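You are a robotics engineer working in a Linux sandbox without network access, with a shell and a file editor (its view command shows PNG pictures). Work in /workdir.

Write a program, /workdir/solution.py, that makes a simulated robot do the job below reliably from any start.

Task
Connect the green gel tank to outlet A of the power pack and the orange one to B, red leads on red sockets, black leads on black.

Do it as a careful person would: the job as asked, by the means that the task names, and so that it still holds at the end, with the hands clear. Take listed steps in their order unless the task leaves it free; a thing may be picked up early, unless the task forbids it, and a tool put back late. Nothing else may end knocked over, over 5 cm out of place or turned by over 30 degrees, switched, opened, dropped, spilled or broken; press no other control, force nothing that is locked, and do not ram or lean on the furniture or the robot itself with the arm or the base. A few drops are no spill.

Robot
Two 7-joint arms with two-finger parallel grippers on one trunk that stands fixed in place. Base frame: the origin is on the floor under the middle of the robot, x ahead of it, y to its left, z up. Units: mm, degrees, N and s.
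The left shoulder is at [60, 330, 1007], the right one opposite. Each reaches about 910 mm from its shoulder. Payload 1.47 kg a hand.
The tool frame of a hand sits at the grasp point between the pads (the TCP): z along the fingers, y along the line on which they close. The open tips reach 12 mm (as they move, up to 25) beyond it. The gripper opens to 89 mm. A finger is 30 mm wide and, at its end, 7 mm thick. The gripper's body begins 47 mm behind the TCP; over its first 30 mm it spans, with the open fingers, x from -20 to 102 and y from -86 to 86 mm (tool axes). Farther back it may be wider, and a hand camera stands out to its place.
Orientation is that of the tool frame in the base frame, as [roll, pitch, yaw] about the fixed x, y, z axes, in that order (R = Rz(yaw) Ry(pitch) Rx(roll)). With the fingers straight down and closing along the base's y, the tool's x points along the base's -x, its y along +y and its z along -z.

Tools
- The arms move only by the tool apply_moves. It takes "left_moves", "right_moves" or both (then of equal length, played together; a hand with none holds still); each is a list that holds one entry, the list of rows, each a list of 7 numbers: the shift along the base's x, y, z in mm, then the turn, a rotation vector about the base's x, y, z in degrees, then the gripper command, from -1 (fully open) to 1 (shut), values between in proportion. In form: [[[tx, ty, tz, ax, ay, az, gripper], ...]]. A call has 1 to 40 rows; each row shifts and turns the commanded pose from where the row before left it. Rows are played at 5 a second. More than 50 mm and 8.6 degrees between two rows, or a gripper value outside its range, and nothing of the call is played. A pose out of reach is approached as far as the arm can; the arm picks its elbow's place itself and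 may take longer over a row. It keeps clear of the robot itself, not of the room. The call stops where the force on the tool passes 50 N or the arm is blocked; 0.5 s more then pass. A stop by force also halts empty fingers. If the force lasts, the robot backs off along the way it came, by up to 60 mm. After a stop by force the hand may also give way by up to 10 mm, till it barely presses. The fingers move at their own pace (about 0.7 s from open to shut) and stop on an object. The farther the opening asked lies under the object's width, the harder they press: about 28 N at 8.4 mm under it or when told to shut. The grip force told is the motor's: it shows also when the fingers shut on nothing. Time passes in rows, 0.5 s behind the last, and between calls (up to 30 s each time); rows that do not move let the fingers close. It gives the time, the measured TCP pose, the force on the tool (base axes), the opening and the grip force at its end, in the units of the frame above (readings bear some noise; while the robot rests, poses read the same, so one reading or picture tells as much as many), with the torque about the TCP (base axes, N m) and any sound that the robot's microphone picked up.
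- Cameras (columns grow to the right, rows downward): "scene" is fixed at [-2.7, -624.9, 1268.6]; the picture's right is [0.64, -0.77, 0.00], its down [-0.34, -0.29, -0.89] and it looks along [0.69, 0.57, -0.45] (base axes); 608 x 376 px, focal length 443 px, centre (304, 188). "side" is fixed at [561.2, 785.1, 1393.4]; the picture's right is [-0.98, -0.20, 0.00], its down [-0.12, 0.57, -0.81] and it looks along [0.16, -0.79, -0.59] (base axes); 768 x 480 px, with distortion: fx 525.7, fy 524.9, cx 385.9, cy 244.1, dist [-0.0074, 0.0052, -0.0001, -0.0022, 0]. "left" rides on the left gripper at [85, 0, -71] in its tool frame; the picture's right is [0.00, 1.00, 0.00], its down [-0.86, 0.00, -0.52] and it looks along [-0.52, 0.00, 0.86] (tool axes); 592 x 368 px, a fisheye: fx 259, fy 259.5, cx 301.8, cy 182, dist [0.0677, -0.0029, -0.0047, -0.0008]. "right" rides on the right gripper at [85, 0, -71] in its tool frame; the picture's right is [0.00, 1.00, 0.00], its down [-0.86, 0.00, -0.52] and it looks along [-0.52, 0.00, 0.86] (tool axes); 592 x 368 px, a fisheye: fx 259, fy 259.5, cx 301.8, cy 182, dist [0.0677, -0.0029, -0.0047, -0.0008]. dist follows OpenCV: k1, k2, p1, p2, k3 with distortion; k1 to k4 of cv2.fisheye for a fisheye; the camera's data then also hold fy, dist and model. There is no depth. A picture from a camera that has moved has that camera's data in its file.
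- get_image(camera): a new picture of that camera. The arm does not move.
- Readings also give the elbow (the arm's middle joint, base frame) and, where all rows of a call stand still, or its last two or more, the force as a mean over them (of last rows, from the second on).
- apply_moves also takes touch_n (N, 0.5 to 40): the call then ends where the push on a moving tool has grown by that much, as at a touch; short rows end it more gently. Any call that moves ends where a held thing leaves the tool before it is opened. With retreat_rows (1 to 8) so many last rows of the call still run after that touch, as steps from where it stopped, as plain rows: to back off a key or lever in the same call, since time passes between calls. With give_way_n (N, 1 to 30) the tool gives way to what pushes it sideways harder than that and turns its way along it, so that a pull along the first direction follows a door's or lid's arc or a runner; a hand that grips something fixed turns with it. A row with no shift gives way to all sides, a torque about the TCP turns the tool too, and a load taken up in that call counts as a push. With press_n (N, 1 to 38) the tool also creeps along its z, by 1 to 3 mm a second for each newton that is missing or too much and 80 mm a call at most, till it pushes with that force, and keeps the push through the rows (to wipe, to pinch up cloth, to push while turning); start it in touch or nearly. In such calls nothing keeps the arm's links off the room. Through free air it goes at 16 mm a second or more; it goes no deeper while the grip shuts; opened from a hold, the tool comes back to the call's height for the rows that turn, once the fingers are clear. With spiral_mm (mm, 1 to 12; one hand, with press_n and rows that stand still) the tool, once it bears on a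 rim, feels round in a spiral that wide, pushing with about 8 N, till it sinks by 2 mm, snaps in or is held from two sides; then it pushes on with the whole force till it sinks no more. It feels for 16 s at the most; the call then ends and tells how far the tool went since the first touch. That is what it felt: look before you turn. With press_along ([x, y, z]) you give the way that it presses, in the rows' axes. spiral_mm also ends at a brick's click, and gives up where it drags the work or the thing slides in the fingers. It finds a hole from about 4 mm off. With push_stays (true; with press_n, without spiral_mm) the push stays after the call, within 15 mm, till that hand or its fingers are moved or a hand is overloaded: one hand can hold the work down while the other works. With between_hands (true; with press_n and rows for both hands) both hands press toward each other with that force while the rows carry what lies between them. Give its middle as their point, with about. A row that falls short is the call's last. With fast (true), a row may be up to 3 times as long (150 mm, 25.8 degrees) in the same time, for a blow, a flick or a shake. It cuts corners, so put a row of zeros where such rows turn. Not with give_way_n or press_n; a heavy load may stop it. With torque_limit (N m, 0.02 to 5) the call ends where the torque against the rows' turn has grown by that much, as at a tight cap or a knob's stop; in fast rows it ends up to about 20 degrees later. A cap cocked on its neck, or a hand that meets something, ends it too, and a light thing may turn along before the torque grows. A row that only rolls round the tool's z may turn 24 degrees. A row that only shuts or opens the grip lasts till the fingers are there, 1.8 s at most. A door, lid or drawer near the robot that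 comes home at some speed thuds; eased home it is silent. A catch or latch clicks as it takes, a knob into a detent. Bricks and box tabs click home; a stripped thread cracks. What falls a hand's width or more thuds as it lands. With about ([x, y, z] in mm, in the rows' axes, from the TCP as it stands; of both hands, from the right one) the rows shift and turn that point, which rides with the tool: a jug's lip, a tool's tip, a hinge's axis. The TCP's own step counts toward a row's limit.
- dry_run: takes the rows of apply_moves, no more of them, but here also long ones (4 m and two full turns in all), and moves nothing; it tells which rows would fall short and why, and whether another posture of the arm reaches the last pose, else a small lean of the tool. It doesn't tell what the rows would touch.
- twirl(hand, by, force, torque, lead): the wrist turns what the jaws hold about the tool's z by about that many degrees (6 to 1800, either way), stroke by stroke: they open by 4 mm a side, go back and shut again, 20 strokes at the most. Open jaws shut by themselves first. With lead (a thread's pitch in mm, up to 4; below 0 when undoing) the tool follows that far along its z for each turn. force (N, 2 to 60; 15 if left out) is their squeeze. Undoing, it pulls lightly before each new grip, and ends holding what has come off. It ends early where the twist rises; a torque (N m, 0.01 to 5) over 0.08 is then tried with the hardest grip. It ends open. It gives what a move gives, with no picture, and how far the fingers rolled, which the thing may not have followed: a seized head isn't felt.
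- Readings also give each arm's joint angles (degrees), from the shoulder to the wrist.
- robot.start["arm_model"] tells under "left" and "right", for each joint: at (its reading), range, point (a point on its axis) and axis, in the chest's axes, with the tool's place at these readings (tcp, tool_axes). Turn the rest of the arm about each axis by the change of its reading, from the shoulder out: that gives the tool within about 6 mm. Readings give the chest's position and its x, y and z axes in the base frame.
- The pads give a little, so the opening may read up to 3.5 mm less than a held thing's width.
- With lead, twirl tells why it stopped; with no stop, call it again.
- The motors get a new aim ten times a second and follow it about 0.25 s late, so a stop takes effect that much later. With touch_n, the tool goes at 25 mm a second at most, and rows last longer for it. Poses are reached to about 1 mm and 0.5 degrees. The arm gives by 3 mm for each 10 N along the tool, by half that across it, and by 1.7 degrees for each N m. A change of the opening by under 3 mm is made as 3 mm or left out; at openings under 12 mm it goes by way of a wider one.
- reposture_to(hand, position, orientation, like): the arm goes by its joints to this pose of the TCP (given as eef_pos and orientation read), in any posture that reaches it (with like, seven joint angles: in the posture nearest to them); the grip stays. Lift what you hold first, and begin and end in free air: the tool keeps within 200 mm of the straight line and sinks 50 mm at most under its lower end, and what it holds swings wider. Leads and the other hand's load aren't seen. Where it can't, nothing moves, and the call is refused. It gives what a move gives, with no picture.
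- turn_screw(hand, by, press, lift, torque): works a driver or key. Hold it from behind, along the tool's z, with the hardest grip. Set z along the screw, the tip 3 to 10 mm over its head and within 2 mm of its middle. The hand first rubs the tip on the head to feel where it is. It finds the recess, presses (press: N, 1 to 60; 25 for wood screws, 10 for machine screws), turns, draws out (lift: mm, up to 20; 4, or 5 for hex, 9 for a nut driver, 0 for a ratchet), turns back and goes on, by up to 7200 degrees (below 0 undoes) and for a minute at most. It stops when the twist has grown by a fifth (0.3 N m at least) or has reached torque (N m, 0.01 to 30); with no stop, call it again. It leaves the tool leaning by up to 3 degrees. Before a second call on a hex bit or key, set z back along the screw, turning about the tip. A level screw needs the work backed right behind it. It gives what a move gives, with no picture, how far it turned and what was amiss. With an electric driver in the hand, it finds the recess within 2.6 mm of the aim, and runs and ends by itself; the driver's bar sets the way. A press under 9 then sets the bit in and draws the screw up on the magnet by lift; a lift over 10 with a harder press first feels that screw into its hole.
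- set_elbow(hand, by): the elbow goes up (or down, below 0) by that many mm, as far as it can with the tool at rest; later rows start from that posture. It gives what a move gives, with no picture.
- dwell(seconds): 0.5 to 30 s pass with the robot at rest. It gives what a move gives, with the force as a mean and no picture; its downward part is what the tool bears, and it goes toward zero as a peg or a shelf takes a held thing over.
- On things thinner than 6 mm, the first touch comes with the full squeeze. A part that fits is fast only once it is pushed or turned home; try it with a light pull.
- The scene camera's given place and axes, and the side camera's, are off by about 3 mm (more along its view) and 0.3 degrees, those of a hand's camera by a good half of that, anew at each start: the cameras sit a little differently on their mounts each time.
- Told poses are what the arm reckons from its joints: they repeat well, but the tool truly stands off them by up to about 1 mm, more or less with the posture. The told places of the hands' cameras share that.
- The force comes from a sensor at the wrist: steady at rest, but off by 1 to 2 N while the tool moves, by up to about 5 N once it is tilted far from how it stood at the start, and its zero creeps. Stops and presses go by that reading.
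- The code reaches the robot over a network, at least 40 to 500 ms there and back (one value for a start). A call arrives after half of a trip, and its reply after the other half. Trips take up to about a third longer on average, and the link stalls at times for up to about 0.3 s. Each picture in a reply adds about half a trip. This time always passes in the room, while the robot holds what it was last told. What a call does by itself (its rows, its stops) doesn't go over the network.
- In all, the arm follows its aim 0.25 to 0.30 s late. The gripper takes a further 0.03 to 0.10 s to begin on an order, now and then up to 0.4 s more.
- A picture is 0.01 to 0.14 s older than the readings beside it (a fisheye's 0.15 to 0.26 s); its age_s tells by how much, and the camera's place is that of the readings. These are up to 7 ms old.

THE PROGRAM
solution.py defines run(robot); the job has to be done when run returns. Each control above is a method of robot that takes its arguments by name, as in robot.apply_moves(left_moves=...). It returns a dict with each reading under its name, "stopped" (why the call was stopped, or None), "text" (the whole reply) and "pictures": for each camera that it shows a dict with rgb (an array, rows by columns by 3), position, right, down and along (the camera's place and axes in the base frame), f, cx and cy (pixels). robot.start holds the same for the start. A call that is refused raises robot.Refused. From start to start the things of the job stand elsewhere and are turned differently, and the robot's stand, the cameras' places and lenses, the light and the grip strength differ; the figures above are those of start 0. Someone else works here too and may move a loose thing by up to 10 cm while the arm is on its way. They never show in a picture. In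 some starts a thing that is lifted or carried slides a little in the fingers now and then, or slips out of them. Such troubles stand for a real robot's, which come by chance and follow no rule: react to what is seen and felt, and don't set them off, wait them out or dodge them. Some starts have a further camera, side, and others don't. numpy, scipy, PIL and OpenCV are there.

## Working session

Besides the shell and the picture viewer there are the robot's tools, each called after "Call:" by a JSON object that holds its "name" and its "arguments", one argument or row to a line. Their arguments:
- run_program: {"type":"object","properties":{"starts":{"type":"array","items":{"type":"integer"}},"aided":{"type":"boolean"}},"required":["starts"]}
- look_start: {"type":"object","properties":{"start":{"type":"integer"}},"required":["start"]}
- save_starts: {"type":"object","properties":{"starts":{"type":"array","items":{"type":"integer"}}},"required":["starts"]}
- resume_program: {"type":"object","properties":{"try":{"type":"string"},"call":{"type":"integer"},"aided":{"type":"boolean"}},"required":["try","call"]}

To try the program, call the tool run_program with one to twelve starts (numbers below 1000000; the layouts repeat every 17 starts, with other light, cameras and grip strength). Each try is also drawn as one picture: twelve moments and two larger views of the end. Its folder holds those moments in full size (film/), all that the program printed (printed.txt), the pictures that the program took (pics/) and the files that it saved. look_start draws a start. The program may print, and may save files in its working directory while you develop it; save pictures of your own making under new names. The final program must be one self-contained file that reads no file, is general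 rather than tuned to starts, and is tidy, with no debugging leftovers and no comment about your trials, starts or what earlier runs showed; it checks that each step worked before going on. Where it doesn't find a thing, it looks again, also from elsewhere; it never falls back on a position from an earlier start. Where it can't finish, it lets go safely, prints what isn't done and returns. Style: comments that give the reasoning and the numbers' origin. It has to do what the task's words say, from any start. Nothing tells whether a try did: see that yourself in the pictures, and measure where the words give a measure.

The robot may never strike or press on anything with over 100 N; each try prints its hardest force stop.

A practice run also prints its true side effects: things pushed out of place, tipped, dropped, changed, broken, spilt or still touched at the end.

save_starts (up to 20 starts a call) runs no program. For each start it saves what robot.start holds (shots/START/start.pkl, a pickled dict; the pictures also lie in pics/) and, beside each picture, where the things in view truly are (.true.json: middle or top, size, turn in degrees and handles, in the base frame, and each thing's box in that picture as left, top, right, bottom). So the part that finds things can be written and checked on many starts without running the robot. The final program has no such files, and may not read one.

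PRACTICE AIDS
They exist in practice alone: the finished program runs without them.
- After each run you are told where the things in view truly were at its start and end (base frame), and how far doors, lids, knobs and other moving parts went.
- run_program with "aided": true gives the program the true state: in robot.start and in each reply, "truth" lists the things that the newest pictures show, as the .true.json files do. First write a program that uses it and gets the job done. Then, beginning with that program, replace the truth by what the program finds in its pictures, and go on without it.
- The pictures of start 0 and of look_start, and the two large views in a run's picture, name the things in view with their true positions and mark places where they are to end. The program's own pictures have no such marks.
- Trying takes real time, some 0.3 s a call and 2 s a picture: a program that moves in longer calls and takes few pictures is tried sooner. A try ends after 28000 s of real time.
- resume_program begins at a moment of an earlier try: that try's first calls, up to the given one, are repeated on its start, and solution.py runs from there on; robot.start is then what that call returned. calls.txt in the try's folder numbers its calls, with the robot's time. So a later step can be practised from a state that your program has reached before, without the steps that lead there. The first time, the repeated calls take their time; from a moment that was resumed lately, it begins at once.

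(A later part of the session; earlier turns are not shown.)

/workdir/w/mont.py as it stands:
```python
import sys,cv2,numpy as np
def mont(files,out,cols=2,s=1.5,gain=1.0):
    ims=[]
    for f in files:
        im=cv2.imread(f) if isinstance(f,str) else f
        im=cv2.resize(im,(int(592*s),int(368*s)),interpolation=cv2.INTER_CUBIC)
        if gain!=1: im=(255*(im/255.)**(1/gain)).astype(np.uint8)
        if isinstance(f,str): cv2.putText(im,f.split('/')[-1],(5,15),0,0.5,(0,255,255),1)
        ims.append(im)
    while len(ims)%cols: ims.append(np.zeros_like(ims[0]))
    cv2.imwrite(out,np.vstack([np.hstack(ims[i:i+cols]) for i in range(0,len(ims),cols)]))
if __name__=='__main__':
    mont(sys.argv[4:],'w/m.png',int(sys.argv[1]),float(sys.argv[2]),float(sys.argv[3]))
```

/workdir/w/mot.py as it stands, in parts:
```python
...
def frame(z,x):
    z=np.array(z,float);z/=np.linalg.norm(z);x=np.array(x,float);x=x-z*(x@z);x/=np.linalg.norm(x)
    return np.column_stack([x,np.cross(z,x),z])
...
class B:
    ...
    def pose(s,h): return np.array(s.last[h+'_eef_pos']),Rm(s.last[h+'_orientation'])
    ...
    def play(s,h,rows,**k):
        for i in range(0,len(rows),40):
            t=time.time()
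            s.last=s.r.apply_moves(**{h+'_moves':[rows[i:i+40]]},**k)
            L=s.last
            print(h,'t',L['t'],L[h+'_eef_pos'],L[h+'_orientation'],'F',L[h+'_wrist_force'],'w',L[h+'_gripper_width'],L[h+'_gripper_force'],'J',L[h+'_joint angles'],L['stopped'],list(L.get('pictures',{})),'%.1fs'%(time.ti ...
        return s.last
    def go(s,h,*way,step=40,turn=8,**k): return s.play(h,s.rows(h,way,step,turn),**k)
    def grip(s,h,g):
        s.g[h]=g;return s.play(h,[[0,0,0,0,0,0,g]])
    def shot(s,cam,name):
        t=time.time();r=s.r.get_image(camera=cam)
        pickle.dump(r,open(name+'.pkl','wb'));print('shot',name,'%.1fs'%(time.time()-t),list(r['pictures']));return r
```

Call:
{"name": "run_program", "arguments": {
  "starts": [0]
}}

```text
start 0: the program ran to its end; ended at 35 s after 26 calls; force stops 0; side effects: gel lead black a is still touched; picture: runs/003_start0/film.png
truly, at the start (base frame, mm): red lead middle [707.0, 269.0, 743.0]; red banana plug middle [556.0, 248.0, 746.0], turned -91.0 degrees; red banana plug middle [557.0, 293.0, 746.0], turned -91.0 degrees; black lead middle [784.0, 311.0, 742.0]; black banana plug middle [630.0, 289.0, 746.0], turned -91.0 degrees; black banana plug middle [631.0, 335.0, 746.0], turned -91.0 degrees; black lead middle [717.0, -321.0, 742.0]; black banana plug middle [563.0, -309.0, 746.0], turned -86.0 degrees; black banana plug middle [566.0, -353.0, 746.0], turned -86.0 degrees; red lead middle [731.0, -494.0, 731.0]; red banana plug middle [594.0, -429.0, 746.0], turned -111.0 degrees; red banana plug middle [579.0, -471.0, 746.0], turned -110.0 degrees; electrophoresis tank middle [670.0, 157.0, 780.0], turned 178.0 degrees; gel power pack middle [719.0, -16.0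, 787.0], turned -87.0 degrees
truly, at the end (base frame, mm): red lead middle [707.0, 257.0, 743.0]; red banana plug middle [556.0, 249.0, 746.0], turned -91.0 degrees; red banana plug middle [557.0, 294.0, 746.0], turned -91.0 degrees; black lead middle [798.0, 197.0, 799.0]; black banana plug middle [748.0, 152.0, 871.0], turned -145.0 degrees; black lead middle [717.0, -321.0, 742.0]; black banana plug middle [563.0, -309.0, 746.0], turned -86.0 degrees; black banana plug middle [566.0, -353.0, 746.0], turned -86.0 degrees; red lead middle [731.0, -494.0, 731.0]; red banana plug middle [594.0, -429.0, 746.0], turned -111.0 degrees; red banana plug middle [579.0, -471.0, 746.0], turned -110.0 degrees; electrophoresis tank middle [670.0, 157.0, 780.0], turned 178.0 degrees; gel power pack middle [719.0, -16.0, 787.0], turned -87.0 degrees; electrophoresis tank middle [662.0, -201.0, 780.0], turned 179.0 degrees; wiring chart middle [1018.0, -155.0, 891.0], turned -99.0 degrees
] 0.6s
left t 17.4 [600.0, 399.9, 771.8] [-179.9, -0.1, -0.1] F [-0.1, 0.0, 0.0] w 26.0 0.1 J [26.9, 36.7, -37.5, 109.5, 31.3, 44.3, -28.2] None [] 0.6s
left t 19.5 [636.7, 334.7, 800.3] [179.7, 0.1, -0.9] F [0.0, 0.2, -0.1] w 26.0 0.0 J [30.2, 38.2, -36.2, 100.4, 28.5, 50.9, -19.5] None [] 1.1s
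shot a 1.1s ['left']
left t 22.1 [637.5, 334.8, 767.7] [179.7, 0.1, -0.9] F [-0.1, 0.1, 0.2] w 26.0 0.0 J [28.5, 41.5, -33.8, 100.5, 30.5, 47.5, -20.7] None [] 1.2s
left t 23.8 [637.7, 335.1, 765.2] [179.7, 0.1, -0.9] F [-0.1, 0.0, 0.5] w 26.0 0.0 J [28.4, 41.8, -33.6, 100.4, 30.6, 47.3, -20.8] stopped in row 5 (left hand): the force on the tool changed by as much as was asked; the commanded pose now lies on the row's line, as far along as the tool got [] 0.9s
left t 24.7 [637.5, 335.0, 767.5] [179.7, 0.1, -0.9] F [0.1, -0.1, -0.1] w 26.0 0.0 J [28.4, 41.5, -33.7, 100.5, 30.4, 47.4, -20.7] None [] 0.5s
shot b 0.9s ['left']
left t 26.2 [637.5, 335.1, 767.4] [179.7, 0.1, -0.9] F [-0.3, -0.2, -0.1] w 12.0 27.8 J [28.4, 41.5, -33.7, 100.5, 30.4, 47.4, -20.7] None [] 1.1s
shot c 0.9s ['left']
left t 28.6 [637.0, 334.6, 900.1] [179.7, 0.1, -0.9] F [0.3, 0.1, -0.2] w 12.0 27.8 J [31.4, 29.3, -39.0, 95.8, 20.6, 62.4, -14.6] None [] 4.5s
shot d 1.1s ['left']
-30 every row is in reach ['stopped', 'text', 'every row is in reach', 'pictures']
-55 every row is in reach ['stopped', 'text', 'every row is in reach', 'pictures']
-75 every row is in reach ['stopped', 'text', 'every row is in reach', 'pictures']
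left t 34.1 [735.3, 169.2, 877.9] [-104.6, -90.0, -130.2] F [0.2, 0.2, -0.1] w 12.0 27.8 J [4.9, 44.6, -8.6, 101.2, 121.7, 75.8, -147.7] None [] 13.2s
t: 34.1
left_eef_pos: [735.3, 169.2, 877.9]
left_orientation: [-104.6, -90.0, -130.2]
left_wrist_force: [0.2, 0.2, -0.1]
left_torque: [0.01, -0.01, -0.03]
left_gripper_width: 12.0
left_gripper_force: 27.8
left_joint angles: [4.9, 44.6, -8.6, 101.2, 121.7, 75.8, -147.7]
left_elbow: [303.1, 316.9, 1179.1]
right_eef_pos: [400.0, -299.9, 1050.4]
right_orientation: [179.9, 0.0, 179.9]
right_wrist_force: [0.0, 0.4, 0.2]
right_torque: [-0.05, 0.0, 0.0]
right_gripper_width: 88.8
right_gripper_force: 0.0
right_joint angles: [47.4, -33.2, -32.3, 128.2, -17.1, 81.2, -157.7]
right_elbow: [-3.0, -440.0, 1276.0]
left joints allow a turn about the tool's z of: [30.0, -330.0]
chest position: [0.0, 0.1, 1007.0]
chest axes: [[1.0, 0.0, 0.0], [0.0, 1.0, 0.0], [0.0, 0.0, 1.0]]
shot e 1.5s ['left']
shot side 1.3s ['side']
shot scene 0.7s ['scene']
```

```bash
cd /workdir; head -c 2600 runs/003_start0/printed.txt | grep -v '^left_\|^right_'; python3 w/mont.py 2 1.5 1.2 $(ls runs/003_start0/pics/*.png | grep -v 000_ | tail -6)
```

```text
right t 1.7 [399.9, -300.2, 1050.2] [179.8, 0.0, 180.0] F [0.1, 0.1, 0.2] w 88.8 0.0 J [47.4, -33.3, -32.4, 128.2, -17.1, 81.1, -157.9] None [] 0.9s
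left t 7.2 [599.8, 399.2, 789.1] [-179.9, -0.1, 0.1] F [-0.3, -0.4, 0.3] w 26.0 0.0 J [28.5, 35.0, -39.5, 109.4, 30.2, 46.3, -27.3] None [] 2.9s
left t 8.1 [599.6, 399.2, 789.2] [-179.9, -0.1, -0.1] F [-0.1, 0.0, 0.1] w 26.0 0.1 J [28.5, 35.0, -39.5, 109.4, 30.1, 46.3, -27.4] None [] 0.6s
left t 11.6 [599.7, 399.8, 765.2] [-179.9, 0.0, -0.1] F [0.0, 0.0, 0.4] w 26.0 0.0 J [26.8, 37.6, -37.2, 109.4, 32.1, 43.8, -28.7] stopped in row 14 (left hand): the force on the tool changed by as much as was asked; the commanded pose now lies on the row's line, as far along as the tool got [] 1.9s
t: 11.6
rig
left t 12.5 [600.3, 400.0, 771.8] [-179.9, -0.1, -0.1] F [0.0, 0.1, 0.2] w 26.0 0.0 J [27.0, 36.9, -37.6, 109.3, 31.5, 44.4, -28.3] None [] 0.5s
left t 13.6 [600.3, 400.2, 771.8] [-179.9, -0.1, -0.1] F [-0.1, 0.0, -0.1] w 12.0 0.0 J [27.0, 36.9, -37.6, 109.3, 31.5, 44.4, -28.3] None [] 0.8s
left t 15.4 [600.2, 400.5, 765.1] [-179.9, 0.0, -0.1] F [0.1, 0.1, -0.2] w 12.0 0.2 J [26.5, 37.6, -37.0, 109.3, 31.9, 43.8, -28.6] stopped in row 6 (left hand): the force on the tool changed by as much as was asked; the commanded pose now lies on the row's line, as far along as the tool got [] 1.1s
t: 15.4
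r
left t 16.3 [600.4, 399.4, 771.9] [-179.9, -0.1, -0.1] F [0.2, 0.0, 0.2] w 12.0 0.0 J [27.0, 36.8, -37.5, 109.3, 31.3, 44.3, -28.1] None [] 0.6s
left t 17.4 [600.0, 399.9, 771.8] [-179.9, -0.1, -0.1] F [-0.1, 0.0, 0.0] w 26.0 0.1 J [26.9, 36.7, -37.5, 109.5, 31.3, 44.3, -28.2] None [] 0.6s
left t 19.5 [636.7, 334.7, 800.3] [179.7, 0.1, -0.9] F [0.0, 0.2, -0.1] w 26.0 0.0 J [30.2, 38.2, -36.2, 100.4, 28.5, 50.9, -19.5] None [] 1.1s
shot a 1.1s ['left']
left t 22.1 [637.5, 334.8, 767.7] [179.7, 0.1, -0.9] F [-0.1, 0.1, 0.2] w 26.0 0.0 J [28.5, 41.5, -33.8, 100.5, 30.5, 47.5, -20.7] None [] 1.2s
left t 23.8 [637.7, 335.1, 765.2] [179.7, 0.1, -0.9] F [-0.1, 0.0
```

View /workdir/w/m.png

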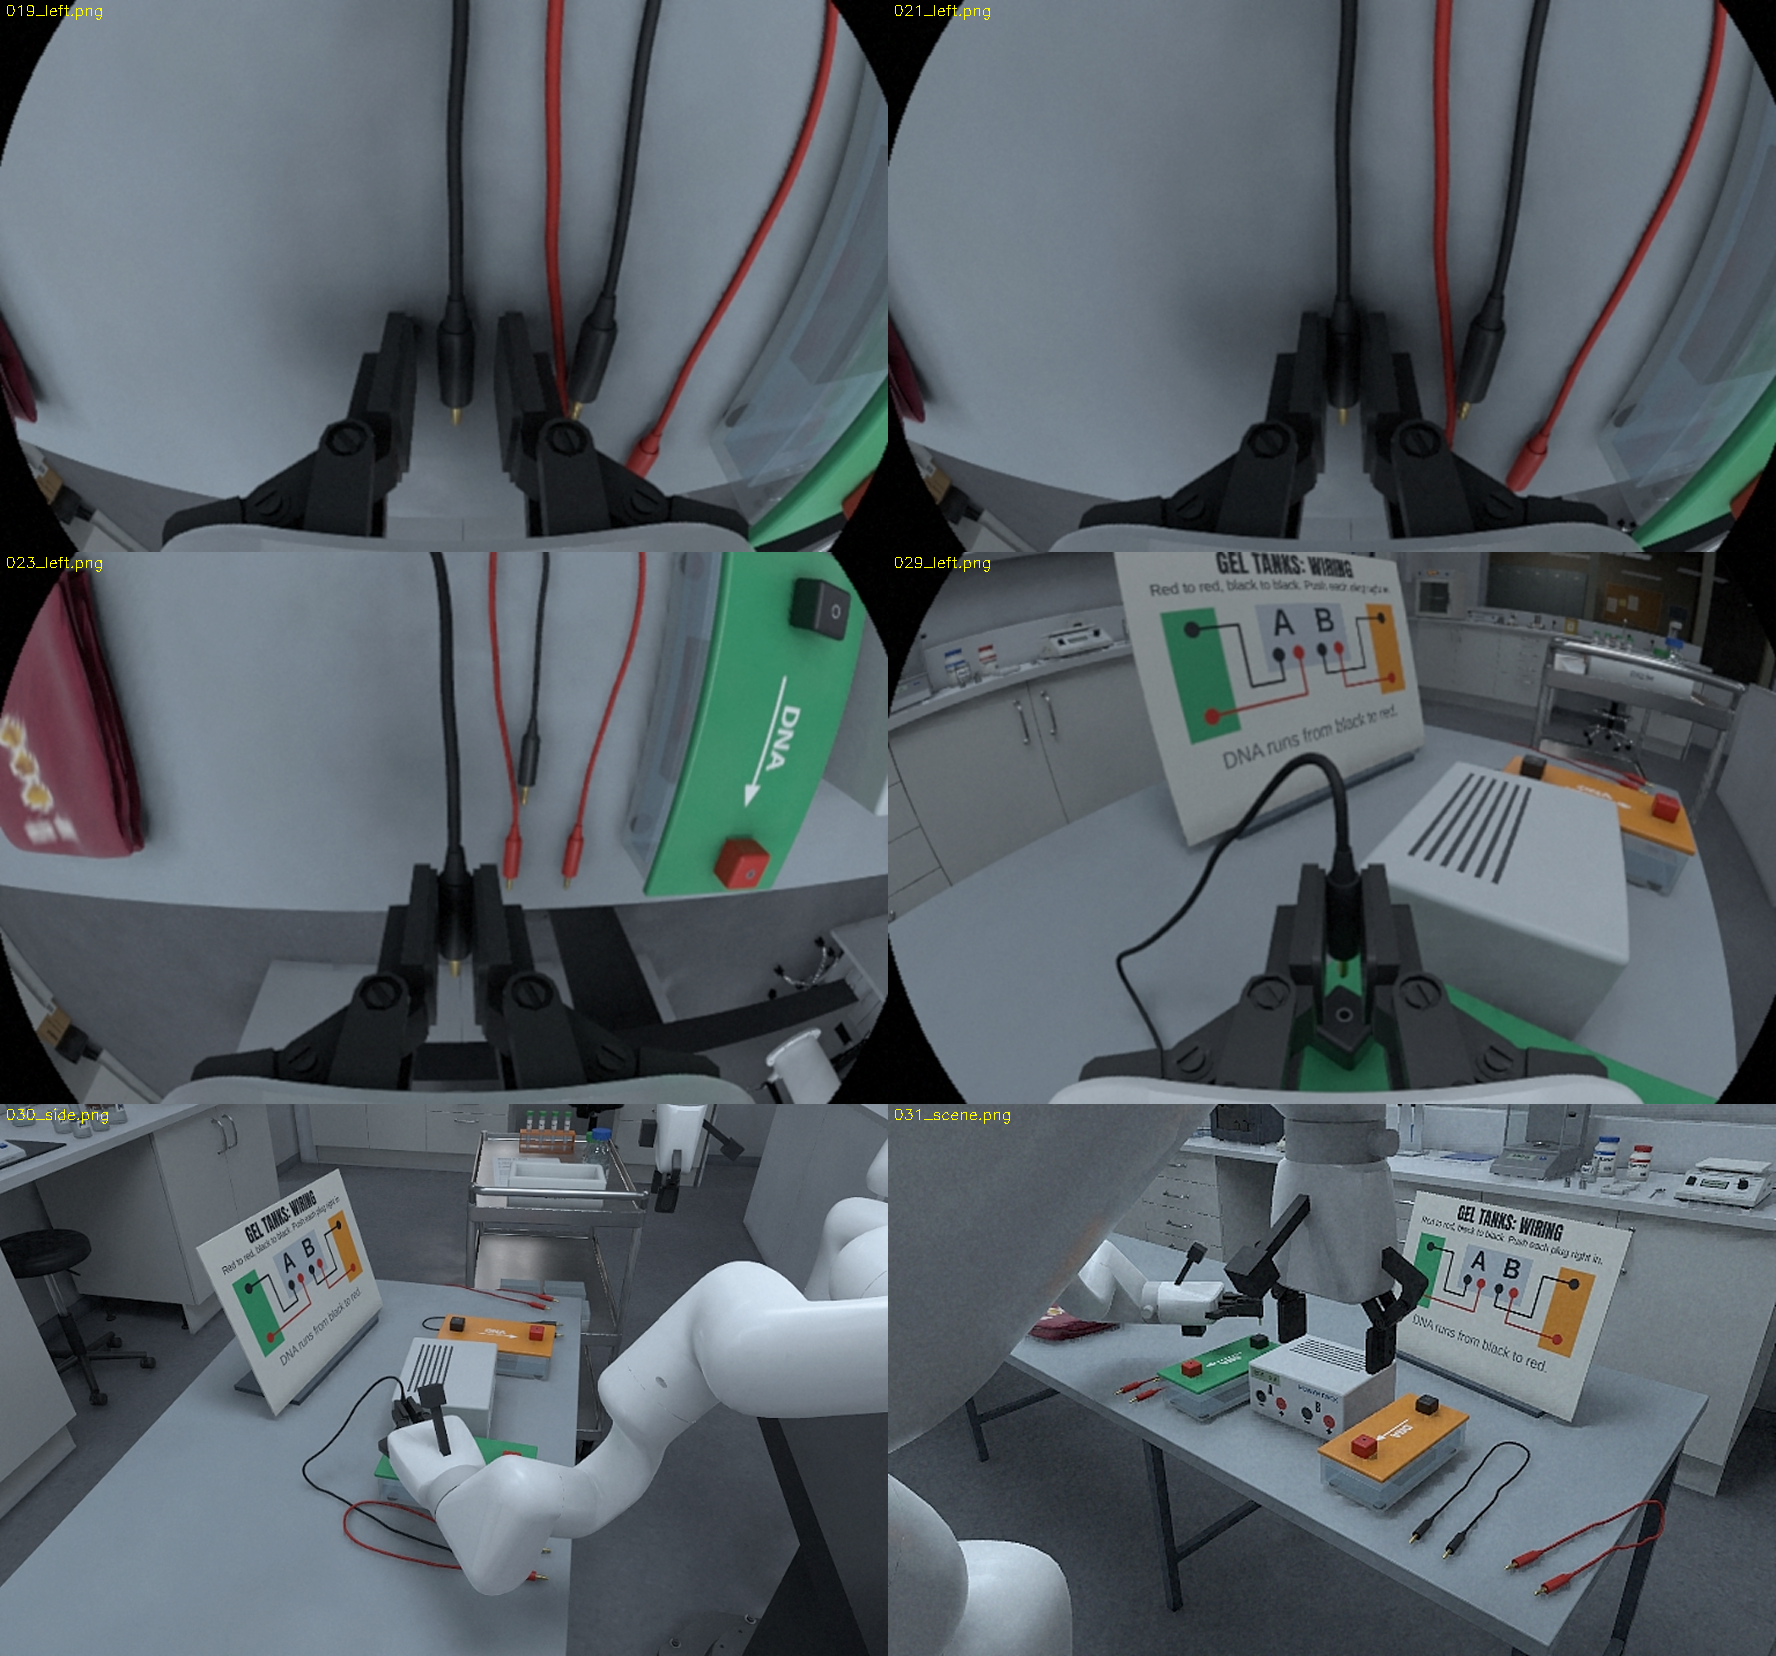

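```bash
cd /workdir
cat w/mot.py > solution.py; cat >> solution.py <<'E'
def az(d): return np.array([np.cos(np.radians(d)),np.sin(np.radians(d)),0])
def say(r): print('   >>',' | '.join(l for l in r['text'].split('\n') if not l.startswith(('right_','left_','chest','t:','left j','right j'))),r['left_torque'],[k for k in r if not k.startswith(('right','left','chest'))])
def tr(b,cam='left'):
    r=b.shot(cam,'x')
    print([(t['name'],t['centre'],t.get('yaw'),t.get('tilt')) for t in r['truth'] if 'lead' not in t['name']])
Z=[0,0,0,0,0,0,1]
def run(robot):
    b=B(robot)
    D=[0,0,-1];U=[0,0,1]
    p,R=b.pose('left')
    say(b.go('left',(p+[0,0,-17],None),step=8))
    tr(b)
    say(b.play('left',[Z]*5,press_n=20,press_along=[0,0,-1],spiral_mm=4))
    tr(b)
    say(b.play('left',[Z]*8,press_n=36,press_along=[0,0,-1]))
    tr(b)
    p,R=b.pose('left')
    say(b.go('left',(p+[0,0,2],None),step=.5,touch_n=4))
    say(b.grip('left',1-2*26/89))
    p,R=b.pose('left')
    say(b.go('left',(p-50*R[:,2],None),step=15))
    tr(b)
    b.go('left',(p-70*R[:,2]+[0,0,80],None),([640,300,900],frame(D,[1,0,0])))
    tr(b)
    b.shot('side','side')
E
```

```text
(no output)
```

Call:
{"name": "resume_program", "arguments": {
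  "try": "003_start0",
  "call": 26,
  "aided": true
}}

```text
start 0: the program ran to its end; ended at 60 s after 13 calls; force stops 0; side effects: none; picture: runs/004_start0/film.png
truly, at the start (base frame, mm): red lead middle [707.0, 269.0, 743.0]; red banana plug middle [556.0, 248.0, 746.0], turned -91.0 degrees; red banana plug middle [557.0, 293.0, 746.0], turned -91.0 degrees; black lead middle [784.0, 311.0, 742.0]; black banana plug middle [630.0, 289.0, 746.0], turned -91.0 degrees; black banana plug middle [631.0, 335.0, 746.0], turned -91.0 degrees; black lead middle [717.0, -321.0, 742.0]; black banana plug middle [563.0, -309.0, 746.0], turned -86.0 degrees; black banana plug middle [566.0, -353.0, 746.0], turned -86.0 degrees; red lead middle [731.0, -494.0, 731.0]; red banana plug middle [594.0, -429.0, 746.0], turned -111.0 degrees; red banana plug middle [579.0, -471.0, 746.0], turned -110.0 degrees; electrophoresis tank middle [670.0, 157.0, 780.0], turned 178.0 degrees; gel power pack middle [719.0, -16.0, 787.0], turned -87.0 degrees
truly, at the end (base frame, mm): red lead middle [708.0, 263.0, 743.0]; red banana plug middle [556.0, 249.0, 746.0], turned -91.0 degrees; red banana plug middle [557.0, 295.0, 746.0], turned -91.0 degrees; black lead middle [795.0, 214.0, 784.0]; black banana plug middle [631.0, 285.0, 746.0], turned -102.0 degrees; black banana plug middle [739.0, 163.0, 834.0], turned -142.0 degrees; black lead middle [717.0, -321.0, 742.0]; black banana plug middle [563.0, -309.0, 746.0], turned -86.0 degrees; black banana plug middle [566.0, -353.0, 746.0], turned -86.0 degrees; red lead middle [731.0, -494.0, 731.0]; red banana plug middle [594.0, -429.0, 746.0], turned -111.0 degrees; red banana plug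 middle [579.0, -471.0, 746.0], turned -110.0 degrees; electrophoresis tank middle [664.0, 162.0, 780.0], turned -179.0 degrees; gel power pack middle [719.0, -16.0, 787.0], turned -87.0 degrees; folded red t-shirt middle [699.0, 669.0, 771.0], turned -89.0 degrees; electrophoresis tank middle [662.0, -201.0, 780.0], turned 179.0 degrees
 [594.0, -429.0, 746.0], -111.0, 90), ('red banana plug', [579.0, -471.0, 746.0], -110.0, 90), ('electrophoresis tank', [670.0, 157.0, 780.0], 178.0, 0), ('gel power pack', [719.0, -16.0, 787.0], -87.0, 0), ('electrophoresis tank', [662.0, -201.0, 780.0], 179.0, 0), ('wiring chart', [1018.0, -155.0, 891.0], -99.0, 0)]
left t 51.8 [734.4, 171.2, 835.5] [-5.9, -84.5, 127.5] F [-16.1, 3.5, 33.2] w 12.0 27.9 J [0.8, 55.4, -6.3, 93.8, 120.1, 84.4, -151.2] None [] 2.0s
   >>  [-0.57, 0.1, -0.2] ['stopped', 'text', 't', 'truth', 'pictures']
left t 52.9 [740.3, 174.9, 835.3] [-13.6, -85.0, 135.7] F [0.2, 4.5, 29.6] w 25.2 0.1 J [1.0, 55.5, -6.7, 93.1, 120.4, 83.5, -151.2] None [] 1.3s
   >>  [-0.27, 0.18, -0.24] ['stopped', 'text', 't', 'truth', 'pictures']
left t 54.4 [713.8, 209.6, 820.0] [-4.9, -86.5, 127.4] F [9.6, -5.9, 14.3] w 25.5 0.0 J [-1.8, 53.9, -8.1, 98.8, 117.6, 86.6, -152.7] None [] 3.6s
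   >>  [0.0, 0.48, 0.2] ['stopped', 'text', 't', 'truth', 'pictures']
shot x 0.9s ['left']
[('red banana plug', [556.0, 249.0, 746.0], -91.0, 90), ('red banana plug', [557.0, 295.0, 746.0], -91.0, 90), ('black banana plug', [631.0, 285.0, 746.0], -101.0, 90), ('black banana plug', [739.0, 178.0, 840.0], -144.0, 9), ('black banana plug', [563.0, -309.0, 746.0], -86.0, 90), ('black banana plug', [566.0, -353.0, 746.0], -86.0, 90), ('red banana plug', [594.0, -429.0, 746.0], -111.0, 90), ('red banana plug', [579.0, -471.0, 746.0], -110.0, 90), ('electrophoresis tank', [664.0, 170.0, 787.0], -179.0, 9), ('gel power pack', [719.0, -16.0, 787.0], -87.0, 0), ('electrophoresis tank', [662.0, -201.0, 780.0], 179.0, 0)]
left t 59.0 [633.2, 307.0, 886.6] [-179.9, 0.4, 0.5] F [0.2, 0.0, 0.2] w 25.5 0.1 J [33.9, 29.5, -38.0, 97.5, 20.3, 60.5, -10.3] None [] 4.3s
shot x 1.0s ['left']
[('red banana plug', [556.0, 249.0, 746.0], -91.0, 90), ('red banana plug', [557.0, 295.0, 746.0], -91.0, 90), ('black banana plug', [631.0, 285.0, 746.0], -102.0, 90), ('black banana plug', [739.0, 163.0, 834.0], -142.0, 0), ('black banana plug', [563.0, -309.0, 746.0], -86.0, 90), ('black banana plug', [566.0, -353.0, 746.0], -86.0, 90), ('red banana plug', [594.0, -429.0, 746.0], -111.0, 90), ('red banana plug', [579.0, -471.0, 746.0], -110.0, 90), ('electrophoresis tank', [664.0, 162.0, 780.0], -179.0, 0), ('gel power pack', [719.0, -16.0, 787.0], -87.0, 0), ('folded red t-shirt', [699.0, 669.0, 771.0], -89.0, 0), ('electrophoresis tank', [662.0, -201.0, 780.0], 179.0, 0)]
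shot side 1.0s ['side']
```

```bash
cd /workdir; python3 - <<'E'
import re
for l in open('runs/004_start0/printed.txt'):
    if l.startswith('[('):
        print('   TR',[t for t in eval(l) if t[1][1]>100 and (t[1][2]>760)])
    else: print(l.rstrip()[:420])
E
python3 w/mont.py 3 1.0 1.2 $(ls runs/004_start0/pics/*.png | tail -6)
```

```text
left t 36.9 [736.1, 168.7, 861.8] [-94.9, -90.0, -139.9] F [-0.1, 0.1, 0.0] w 12.0 27.6 J [4.6, 47.0, -8.3, 100.0, 122.1, 76.4, -148.8] None [] 4.8s
   >>  [0.01, 0.01, 0.01] ['stopped', 'text', 't', 'truth', 'pictures']
shot x 1.4s ['left']
   TR [('black banana plug', [749.0, 151.0, 855.0], -145.0, 0), ('electrophoresis tank', [670.0, 157.0, 780.0], 178.0, 0)]
left t 47.4 [732.6, 174.0, 844.4] [0.1, -87.1, 122.3] F [0.4, 0.3, 0.8] w 12.0 27.6 J [1.9, 51.8, -7.2, 96.9, 120.0, 81.8, -149.9] stopped in row 5 (left hand): it sank and bears again, or is held from two sides; the commanded pose is now the measured one [] 24.4s
   >> the left tool went since the first touch: [-4.1, 5.2, -12.4] | stopped in row 5 (left hand): it sank and bears again, or is held from two sides; the commanded pose is now the measured one [0.06, 0.04, -0.02] ['stopped', 'text', 't', 'the left tool went since the first touch', 'stopped in row 5 (left hand)', 'truth', 'pictures']
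shot x 1.0s ['left']
   TR [('black banana plug', [744.0, 156.0, 839.0], -147.0, 2), ('electrophoresis tank', [670.0, 157.0, 780.0], 178.0, 0)]
left t 50.0 [734.4, 171.3, 835.5] [-6.0, -84.5, 127.5] F [-16.9, 3.8, 34.7] w 12.0 28.1 J [0.8, 55.5, -6.3, 93.8, 120.1, 84.5, -151.2] None [] 4.0s
   >> heard: snap [-0.55, 0.14, -0.2] ['stopped', 'text', 't', 'heard', 'truth', 'pictures']
shot x 0.9s ['left']
   TR [('black banana plug', [745.0, 155.0, 834.0], -146.0, 0), ('electrophoresis tank', [670.0, 157.0, 780.0], 178.0, 0)]
left t 51.8 [734.4, 171.2, 835.5] [-5.9, -84.5, 127.5] F [-16.1, 3.5, 33.2] w 12.0 27.9 J [0.8, 55.4, -6.3, 93.8, 120.1, 84.4, -151.2] None [] 2.0s
   >>  [-0.57, 0.1, -0.2] ['stopped', 'text', 't', 'truth', 'pictures']
left t 52.9 [740.3, 174.9, 835.3] [-13.6, -85.0, 135.7] F [0.2, 4.5, 29.6] w 25.2 0.1 J [1.0, 55.5, -6.7, 93.1, 120.4, 83.5, -151.2] None [] 1.3s
   >>  [-0.27, 0.18, -0.24] ['stopped', 'text', 't', 'truth', 'pictures']
left t 54.4 [713.8, 209.6, 820.0] [-4.9, -86.5, 127.4] F [9.6, -5.9, 14.3] w 25.5 0.0 J [-1.8, 53.9, -8.1, 98.8, 117.6, 86.6, -152.7] None [] 3.6s
   >>  [0.0, 0.48, 0.2] ['stopped', 'text', 't', 'truth', 'pictures']
shot x 0.9s ['left']
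   TR [('black banana plug', [739.0, 178.0, 840.0], -144.0, 9), ('electrophoresis tank', [664.0, 170.0, 787.0], -179.0, 9)]
left t 59.0 [633.2, 307.0, 886.6] [-179.9, 0.4, 0.5] F [0.2, 0.0, 0.2] w 25.5 0.1 J [33.9, 29.5, -38.0, 97.5, 20.3, 60.5, -10.3] None [] 4.3s
shot x 1.0s ['left']
   TR [('black banana plug', [739.0, 163.0, 834.0], -142.0, 0), ('electrophoresis tank', [664.0, 162.0, 780.0], -179.0, 0), ('folded red t-shirt', [699.0, 669.0, 771.0], -89.0, 0)]
shot side 1.0s ['side']
```

View /workdir/w/m.png

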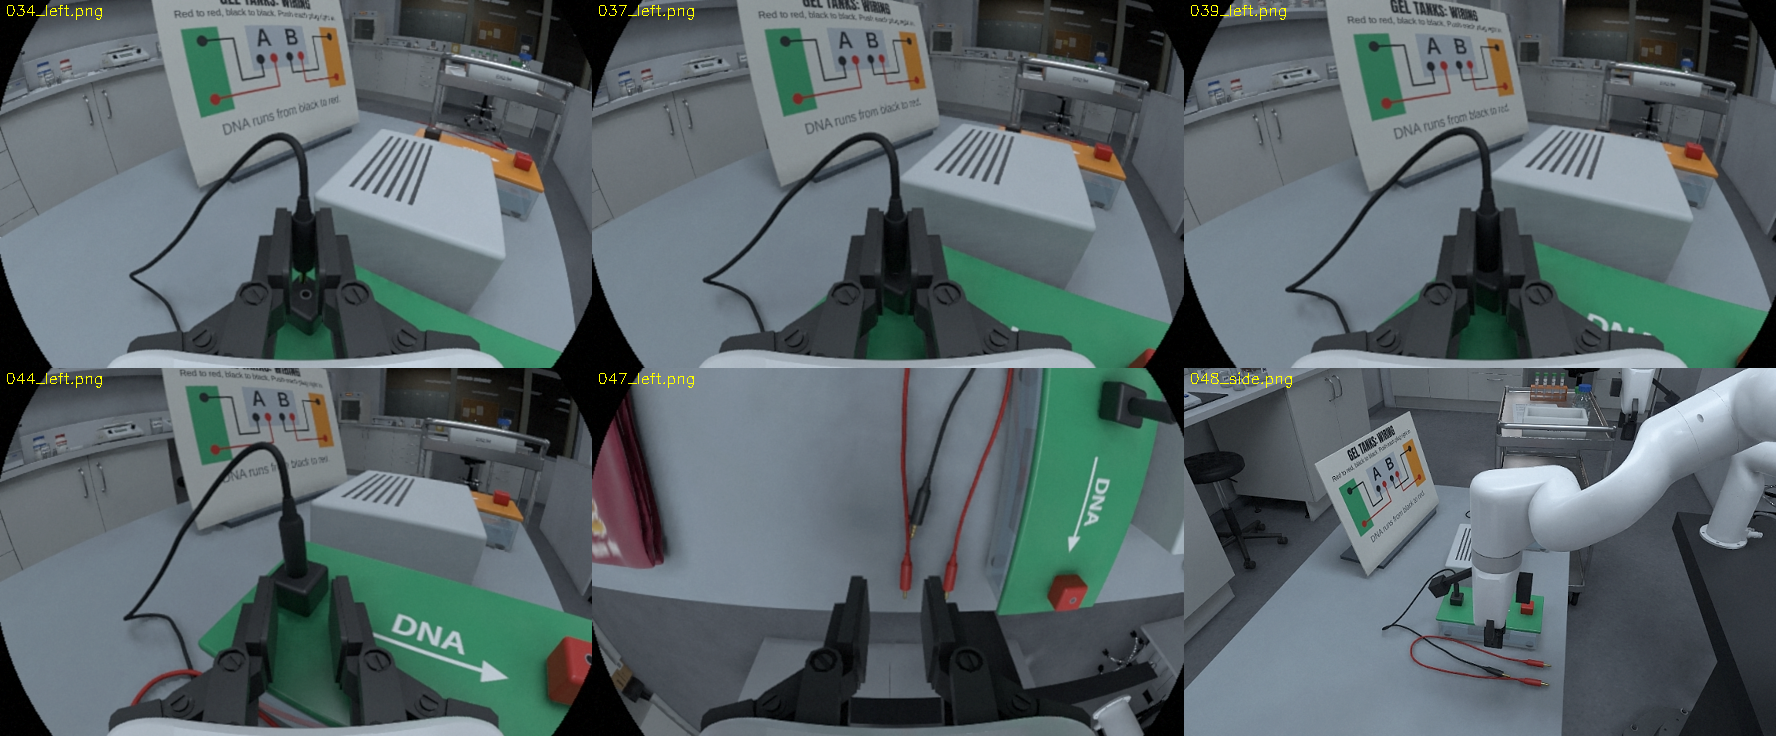

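```bash
cd /workdir; cat w/mot.py > solution.py; cat >> solution.py <<'E'
def az(d): return np.array([np.cos(np.radians(d)),np.sin(np.radians(d)),0])
def say(r):
    print('   >>',r.get('heard'),r['left_torque'],[(t['centre'],t.get('tilt')) for t in r['truth'] if t['centre'][1]>100 and t['centre'][2]>760 and 'lead' not in t['name']])
Z=[0,0,0,0,0,0,1]
def run(robot):
    b=B(robot)
    D=[0,0,-1];U=[0,0,1]
    p,R=b.pose('left')
    say(b.go('left',(p+[-2.5,3,-17],None),step=8))
    b.shot('left','x')
    z=0
    for dz in [6,4,3,3,2,2,2,2,2,2,2,2,2,2,2,2,2,2]:
        z+=dz;print('cmd',p[2]-17-z)
        r=b.play('left',[[0,0,-dz/2,0,0,0,1]]*2);say(r)
        if r.get('heard') or r['left_wrist_force'][2]>36: break
    say(b.play('left',[Z]*8))
    say(b.play('left',[Z]*8,press_n=1,press_along=[0,0,-1]))
    say(b.play('left',[Z]*3))
    say(b.grip('left',1-2*26/89))
    p,R=b.pose('left')
    say(b.go('left',(p-30*az(-55)+[0,0,8],None),step=15))
    say(b.go('left',(p-70*R[:,2]+[0,0,80],None),([520,150,1000],frame(D,[1,0,0]))))
    b.go('right',([480,-250,1120],frame([0,1,-.3],[0,0,1])))
    b.shot('right','a')
    b.shot('side','side')
    b.shot('scene','side')
E
```

```text
(no output)
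```

Call:
{"name": "resume_program", "arguments": {
  "try": "003_start0",
  "call": 26,
  "aided": true
}}

```text
start 0: the program ran to its end; ended at 75 s after 30 calls; force stops 0; side effects: none; picture: runs/005_start0/film.png
truly, at the start (base frame, mm): red lead middle [707.0, 269.0, 743.0]; red banana plug middle [556.0, 248.0, 746.0], turned -91.0 degrees; red banana plug middle [557.0, 293.0, 746.0], turned -91.0 degrees; black lead middle [784.0, 311.0, 742.0]; black banana plug middle [630.0, 289.0, 746.0], turned -91.0 degrees; black banana plug middle [631.0, 335.0, 746.0], turned -91.0 degrees; black lead middle [717.0, -321.0, 742.0]; black banana plug middle [563.0, -309.0, 746.0], turned -86.0 degrees; black banana plug middle [566.0, -353.0, 746.0], turned -86.0 degrees; red lead middle [731.0, -494.0, 731.0]; red banana plug middle [594.0, -429.0, 746.0], turned -111.0 degrees; red banana plug middle [579.0, -471.0, 746.0], turned -110.0 degrees; electrophoresis tank middle [670.0, 157.0, 780.0], turned 178.0 degrees; gel power pack middle [719.0, -16.0, 787.0], turned -87.0 degrees
truly, at the end (base frame, mm): red lead middle [707.0, 257.0, 743.0]; red banana plug middle [556.0, 249.0, 746.0], turned -91.0 degrees; red banana plug middle [557.0, 294.0, 746.0], turned -91.0 degrees; black lead middle [799.0, 207.0, 789.0]; black banana plug middle [630.0, 283.0, 746.0], turned -104.0 degrees; black banana plug middle [745.0, 153.0, 843.0], turned -139.0 degrees; black lead middle [717.0, -321.0, 742.0]; black banana plug middle [563.0, -309.0, 746.0], turned -86.0 degrees; black banana plug middle [566.0, -353.0, 746.0], turned -86.0 degrees; red lead middle [731.0, -494.0, 731.0]; red banana plug middle [594.0, -429.0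, 746.0], turned -111.0 degrees; red banana plug middle [579.0, -471.0, 746.0], turned -110.0 degrees; electrophoresis tank middle [670.0, 157.0, 780.0], turned 178.0 degrees; gel power pack middle [719.0, -16.0, 787.0], turned -87.0 degrees; electrophoresis tank middle [662.0, -201.0, 780.0], turned 179.0 degrees
22.5, 79.9, -151.1] None [] 1.3s
   >> None [-0.53, -0.1, -0.21] [([746.0, 153.0, 843.0], 5), ([670.0, 157.0, 780.0], 0)]
cmd 820.9
left t 55.0 [735.1, 168.4, 846.1] [-16.1, -87.2, 140.4] F [-12.9, 2.6, 30.5] w 12.0 27.7 J [3.1, 51.0, -7.3, 97.8, 122.5, 80.1, -151.3] None [] 1.5s
   >> None [-0.55, -0.09, -0.19] [([746.0, 153.0, 843.0], 5), ([670.0, 157.0, 780.0], 0)]
cmd 818.9
left t 56.1 [735.2, 168.0, 845.3] [-16.6, -87.1, 140.9] F [-13.2, 2.8, 31.5] w 12.0 28.0 J [3.1, 51.3, -7.3, 97.6, 122.6, 80.3, -151.5] None [] 1.3s
   >> None [-0.59, -0.14, -0.22] [([746.0, 153.0, 843.0], 5), ([670.0, 157.0, 780.0], 0)]
cmd 816.9
left t 57.2 [735.6, 167.5, 843.7] [-17.1, -87.0, 141.3] F [-13.5, 2.7, 32.1] w 12.0 28.2 J [3.1, 51.6, -7.2, 97.4, 122.6, 80.3, -151.6] None [] 1.4s
   >> None [-0.6, -0.16, -0.21] [([746.0, 153.0, 843.0], 5), ([670.0, 157.0, 780.0], 0)]
left t 59.5 [735.6, 167.5, 843.5] [-17.7, -86.9, 142.0] F [-13.5, 2.5, 31.9] w 12.0 28.1 J [3.1, 51.6, -7.2, 97.4, 122.7, 80.3, -151.7] None [] 2.6s
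   >> None [-0.58, -0.19, -0.17] [([746.0, 153.0, 843.0], 5), ([670.0, 157.0, 780.0], 0)]
left t 61.8 [735.3, 167.6, 844.0] [-21.7, -89.0, 146.7] F [5.0, -3.0, 1.0] w 12.0 28.3 J [3.7, 49.9, -7.4, 98.7, 122.5, 78.0, -150.8] None [] 2.7s
   >> None [-0.21, -0.33, -0.02] [([746.0, 153.0, 843.0], 5), ([670.0, 157.0, 780.0], 0)]
left t 63.1 [735.3, 167.6, 844.0] [-20.4, -89.0, 145.3] F [5.1, -2.8, 1.0] w 12.0 27.7 J [3.7, 49.9, -7.4, 98.7, 122.5, 77.9, -150.8] None [] 1.4s
   >> None [-0.21, -0.3, -0.02] [([746.0, 153.0, 843.0], 5), ([670.0, 157.0, 780.0], 0)]
left t 64.7 [735.2, 167.6, 843.9] [-17.1, -89.0, 142.0] F [0.0, 0.2, 0.0] w 26.3 0.0 J [3.7, 50.0, -7.4, 98.7, 122.6, 78.0, -150.8] None [] 2.4s
   >> None [0.01, -0.01, -0.01] [([745.0, 153.0, 843.0], 3), ([670.0, 157.0, 780.0], 0)]
left t 66.0 [716.1, 195.9, 850.2] [-72.3, -89.8, -162.8] F [0.4, 0.1, 0.6] w 26.3 0.1 J [1.8, 46.4, -8.9, 103.8, 119.8, 80.1, -151.0] None [] 0.8s
   >> None [0.08, 0.03, -0.05] [([745.0, 153.0, 843.0], 3), ([670.0, 157.0, 780.0], 0)]
left t 70.0 [520.3, 150.1, 999.1] [-179.7, 0.1, 0.2] F [-0.1, -0.1, 0.1] w 26.3 0.0 J [21.6, 3.7, -0.2, 107.2, -0.3, 69.3, 21.8] None [] 2.4s
   >> None [0.01, -0.03, 0.0] [([745.0, 153.0, 843.0], 3), ([670.0, 157.0, 780.0], 0)]
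right t 73.7 [479.4, -249.2, 1120.9] [180.0, -73.4, 90.0] F [-0.2, -0.9, 1.2] w 88.8 0.1 J [42.2, -5.9, -61.7, 117.8, 61.9, 97.6, -118.9] None [] 2.3s
shot a 1.2s ['right']
shot side 1.0s ['side']
shot side 0.6s ['scene']
```

```bash
cd /workdir; python3 - <<'E'
import re
L=open('runs/005_start0/printed.txt').read().split('\n')
for l in L[:50]:
    l=re.sub(r' w .*','',l)
    print(l.replace('([670.0, 157.0, 780.0], 0)','')[:200],end=' ' if not l.startswith('   >>') else '\n')
E
python3 w/mont.py 2 1.5 1.2 $(ls runs/005_start0/pics/*.png | tail -4)
```

```text
left t 36.9 [733.0, 171.0, 861.5] [-105.3, -90.0, -129.6] F [-0.1, 0.2, 0.0]    >> None [0.02, 0.02, 0.02] [([745.0, 154.0, 855.0], 0), ]
shot x 1.1s ['left'] cmd 854.9 left t 38.3 [734.0, 172.1, 856.3] [-92.9, -90.0, -141.9] F [0.1, 0.1, -0.1]    >> None [0.01, -0.01, -0.01] [([746.0, 154.0, 849.0], 0), ]
cmd 850.9 left t 39.4 [733.3, 171.7, 855.4] [-28.9, -89.8, 154.0] F [-2.3, 1.0, 4.4]    >> None [-0.01, 0.03, -0.02] [([745.0, 154.0, 849.0], 0), ]
cmd 847.9 left t 40.5 [733.2, 171.8, 855.3] [-22.9, -89.5, 147.9] F [-4.5, 1.9, 8.3]    >> None [-0.06, 0.05, -0.08] [([745.0, 154.0, 849.0], 0), ]
cmd 844.9 left t 41.7 [733.2, 171.9, 855.2] [-19.9, -89.3, 144.8] F [-6.9, 2.7, 12.3]    >> None [-0.09, 0.09, -0.09] [([745.0, 154.0, 849.0], 0), ]
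cmd 842.9 left t 42.8 [733.7, 171.4, 855.1] [-17.7, -89.1, 142.5] F [-8.1, 3.1, 14.8]    >> None [-0.12, 0.12, -0.13] [([746.0, 154.0, 849.0], 1), ]
cmd 840.9 left t 43.9 [733.8, 170.8, 855.0] [-17.9, -88.9, 142.6] F [-8.5, 3.0, 16.8]    >> None [-0.19, 0.08, -0.1] [([746.0, 154.0, 849.0], 2), ]
cmd 838.9 left t 45.0 [734.4, 170.2, 854.6] [-18.8, -88.6, 143.5] F [-8.0, 2.5, 19.0]    >> None [-0.21, 0.06, -0.1] [([746.0, 153.0, 849.0], 2), ]
cmd 836.9 left t 46.1 [734.6, 169.6, 854.2] [-19.7, -88.4, 144.4] F [-7.4, 2.0, 20.7]    >> None [-0.27, 0.0, -0.09] [([746.0, 153.0, 849.0], 3), ]
cmd 834.9 left t 47.2 [735.4, 168.6, 853.7] [-21.0, -88.2, 145.7] F [-6.8, 1.7, 21.8]    >> None [-0.24, -0.01, -0.08] [([747.0, 152.0, 849.0], 5), ]
cmd 832.9 left t 48.3 [735.0, 168.7, 847.8] [-15.8, -88.4, 140.4] F [-4.3, -0.2, 16.2]    >> None [-0.26, -0.07, -0.1] [([746.0, 153.0, 843.0], 6), ]
cmd 830.9 left t 49.4 [735.0, 168.7, 847.7] [-16.1, -88.3, 140.7] F [-7.7, 1.2, 19.9]    >> None [-0.31, -0.05, -0.11] [([746.0, 153.0, 843.0], 6), ]
cmd 828.9 left t 50.5 [735.0, 168.8, 847.5] [-16.0, -88.1, 140.5] F [-9.5, 1.9, 22.8]    >> None [-0.32, -0.02, -0.14] [([746.0, 153.0, 843.0], 5), ]
cmd 826.9 left t 51.6 [735.0, 168.9, 847.3] [-15.9, -87.9, 140.4] F [-11.0, 2.2, 25.3]    >> None [-0.39, -0.03, -0.15] [([746.0, 153.0, 843.0], 5), ]
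cmd 824.9 left t 52.7 [734.8, 168.7, 847.0] [-15.7, -87.8, 140.1] F [-11.8, 2.4, 26.7]    >> None [-0.42, -0.04, -0.15] [([746.0, 153.0, 843.0], 5), ]
cmd 822.9 left t 53.9 [734.9, 168.6, 846.6] [-15.4, -87.4, 139.7] F [-13.0, 3.1, 28.5]    >> None [-0.53, -0.1, -0.21] [([746.0, 153.0, 843.0], 5), ]
cmd 820.9 left t 55.0 [735.1, 168.4, 846.1] [-16.1, -87.2, 140.4] F [-12.9, 2.6, 30.5] 
```

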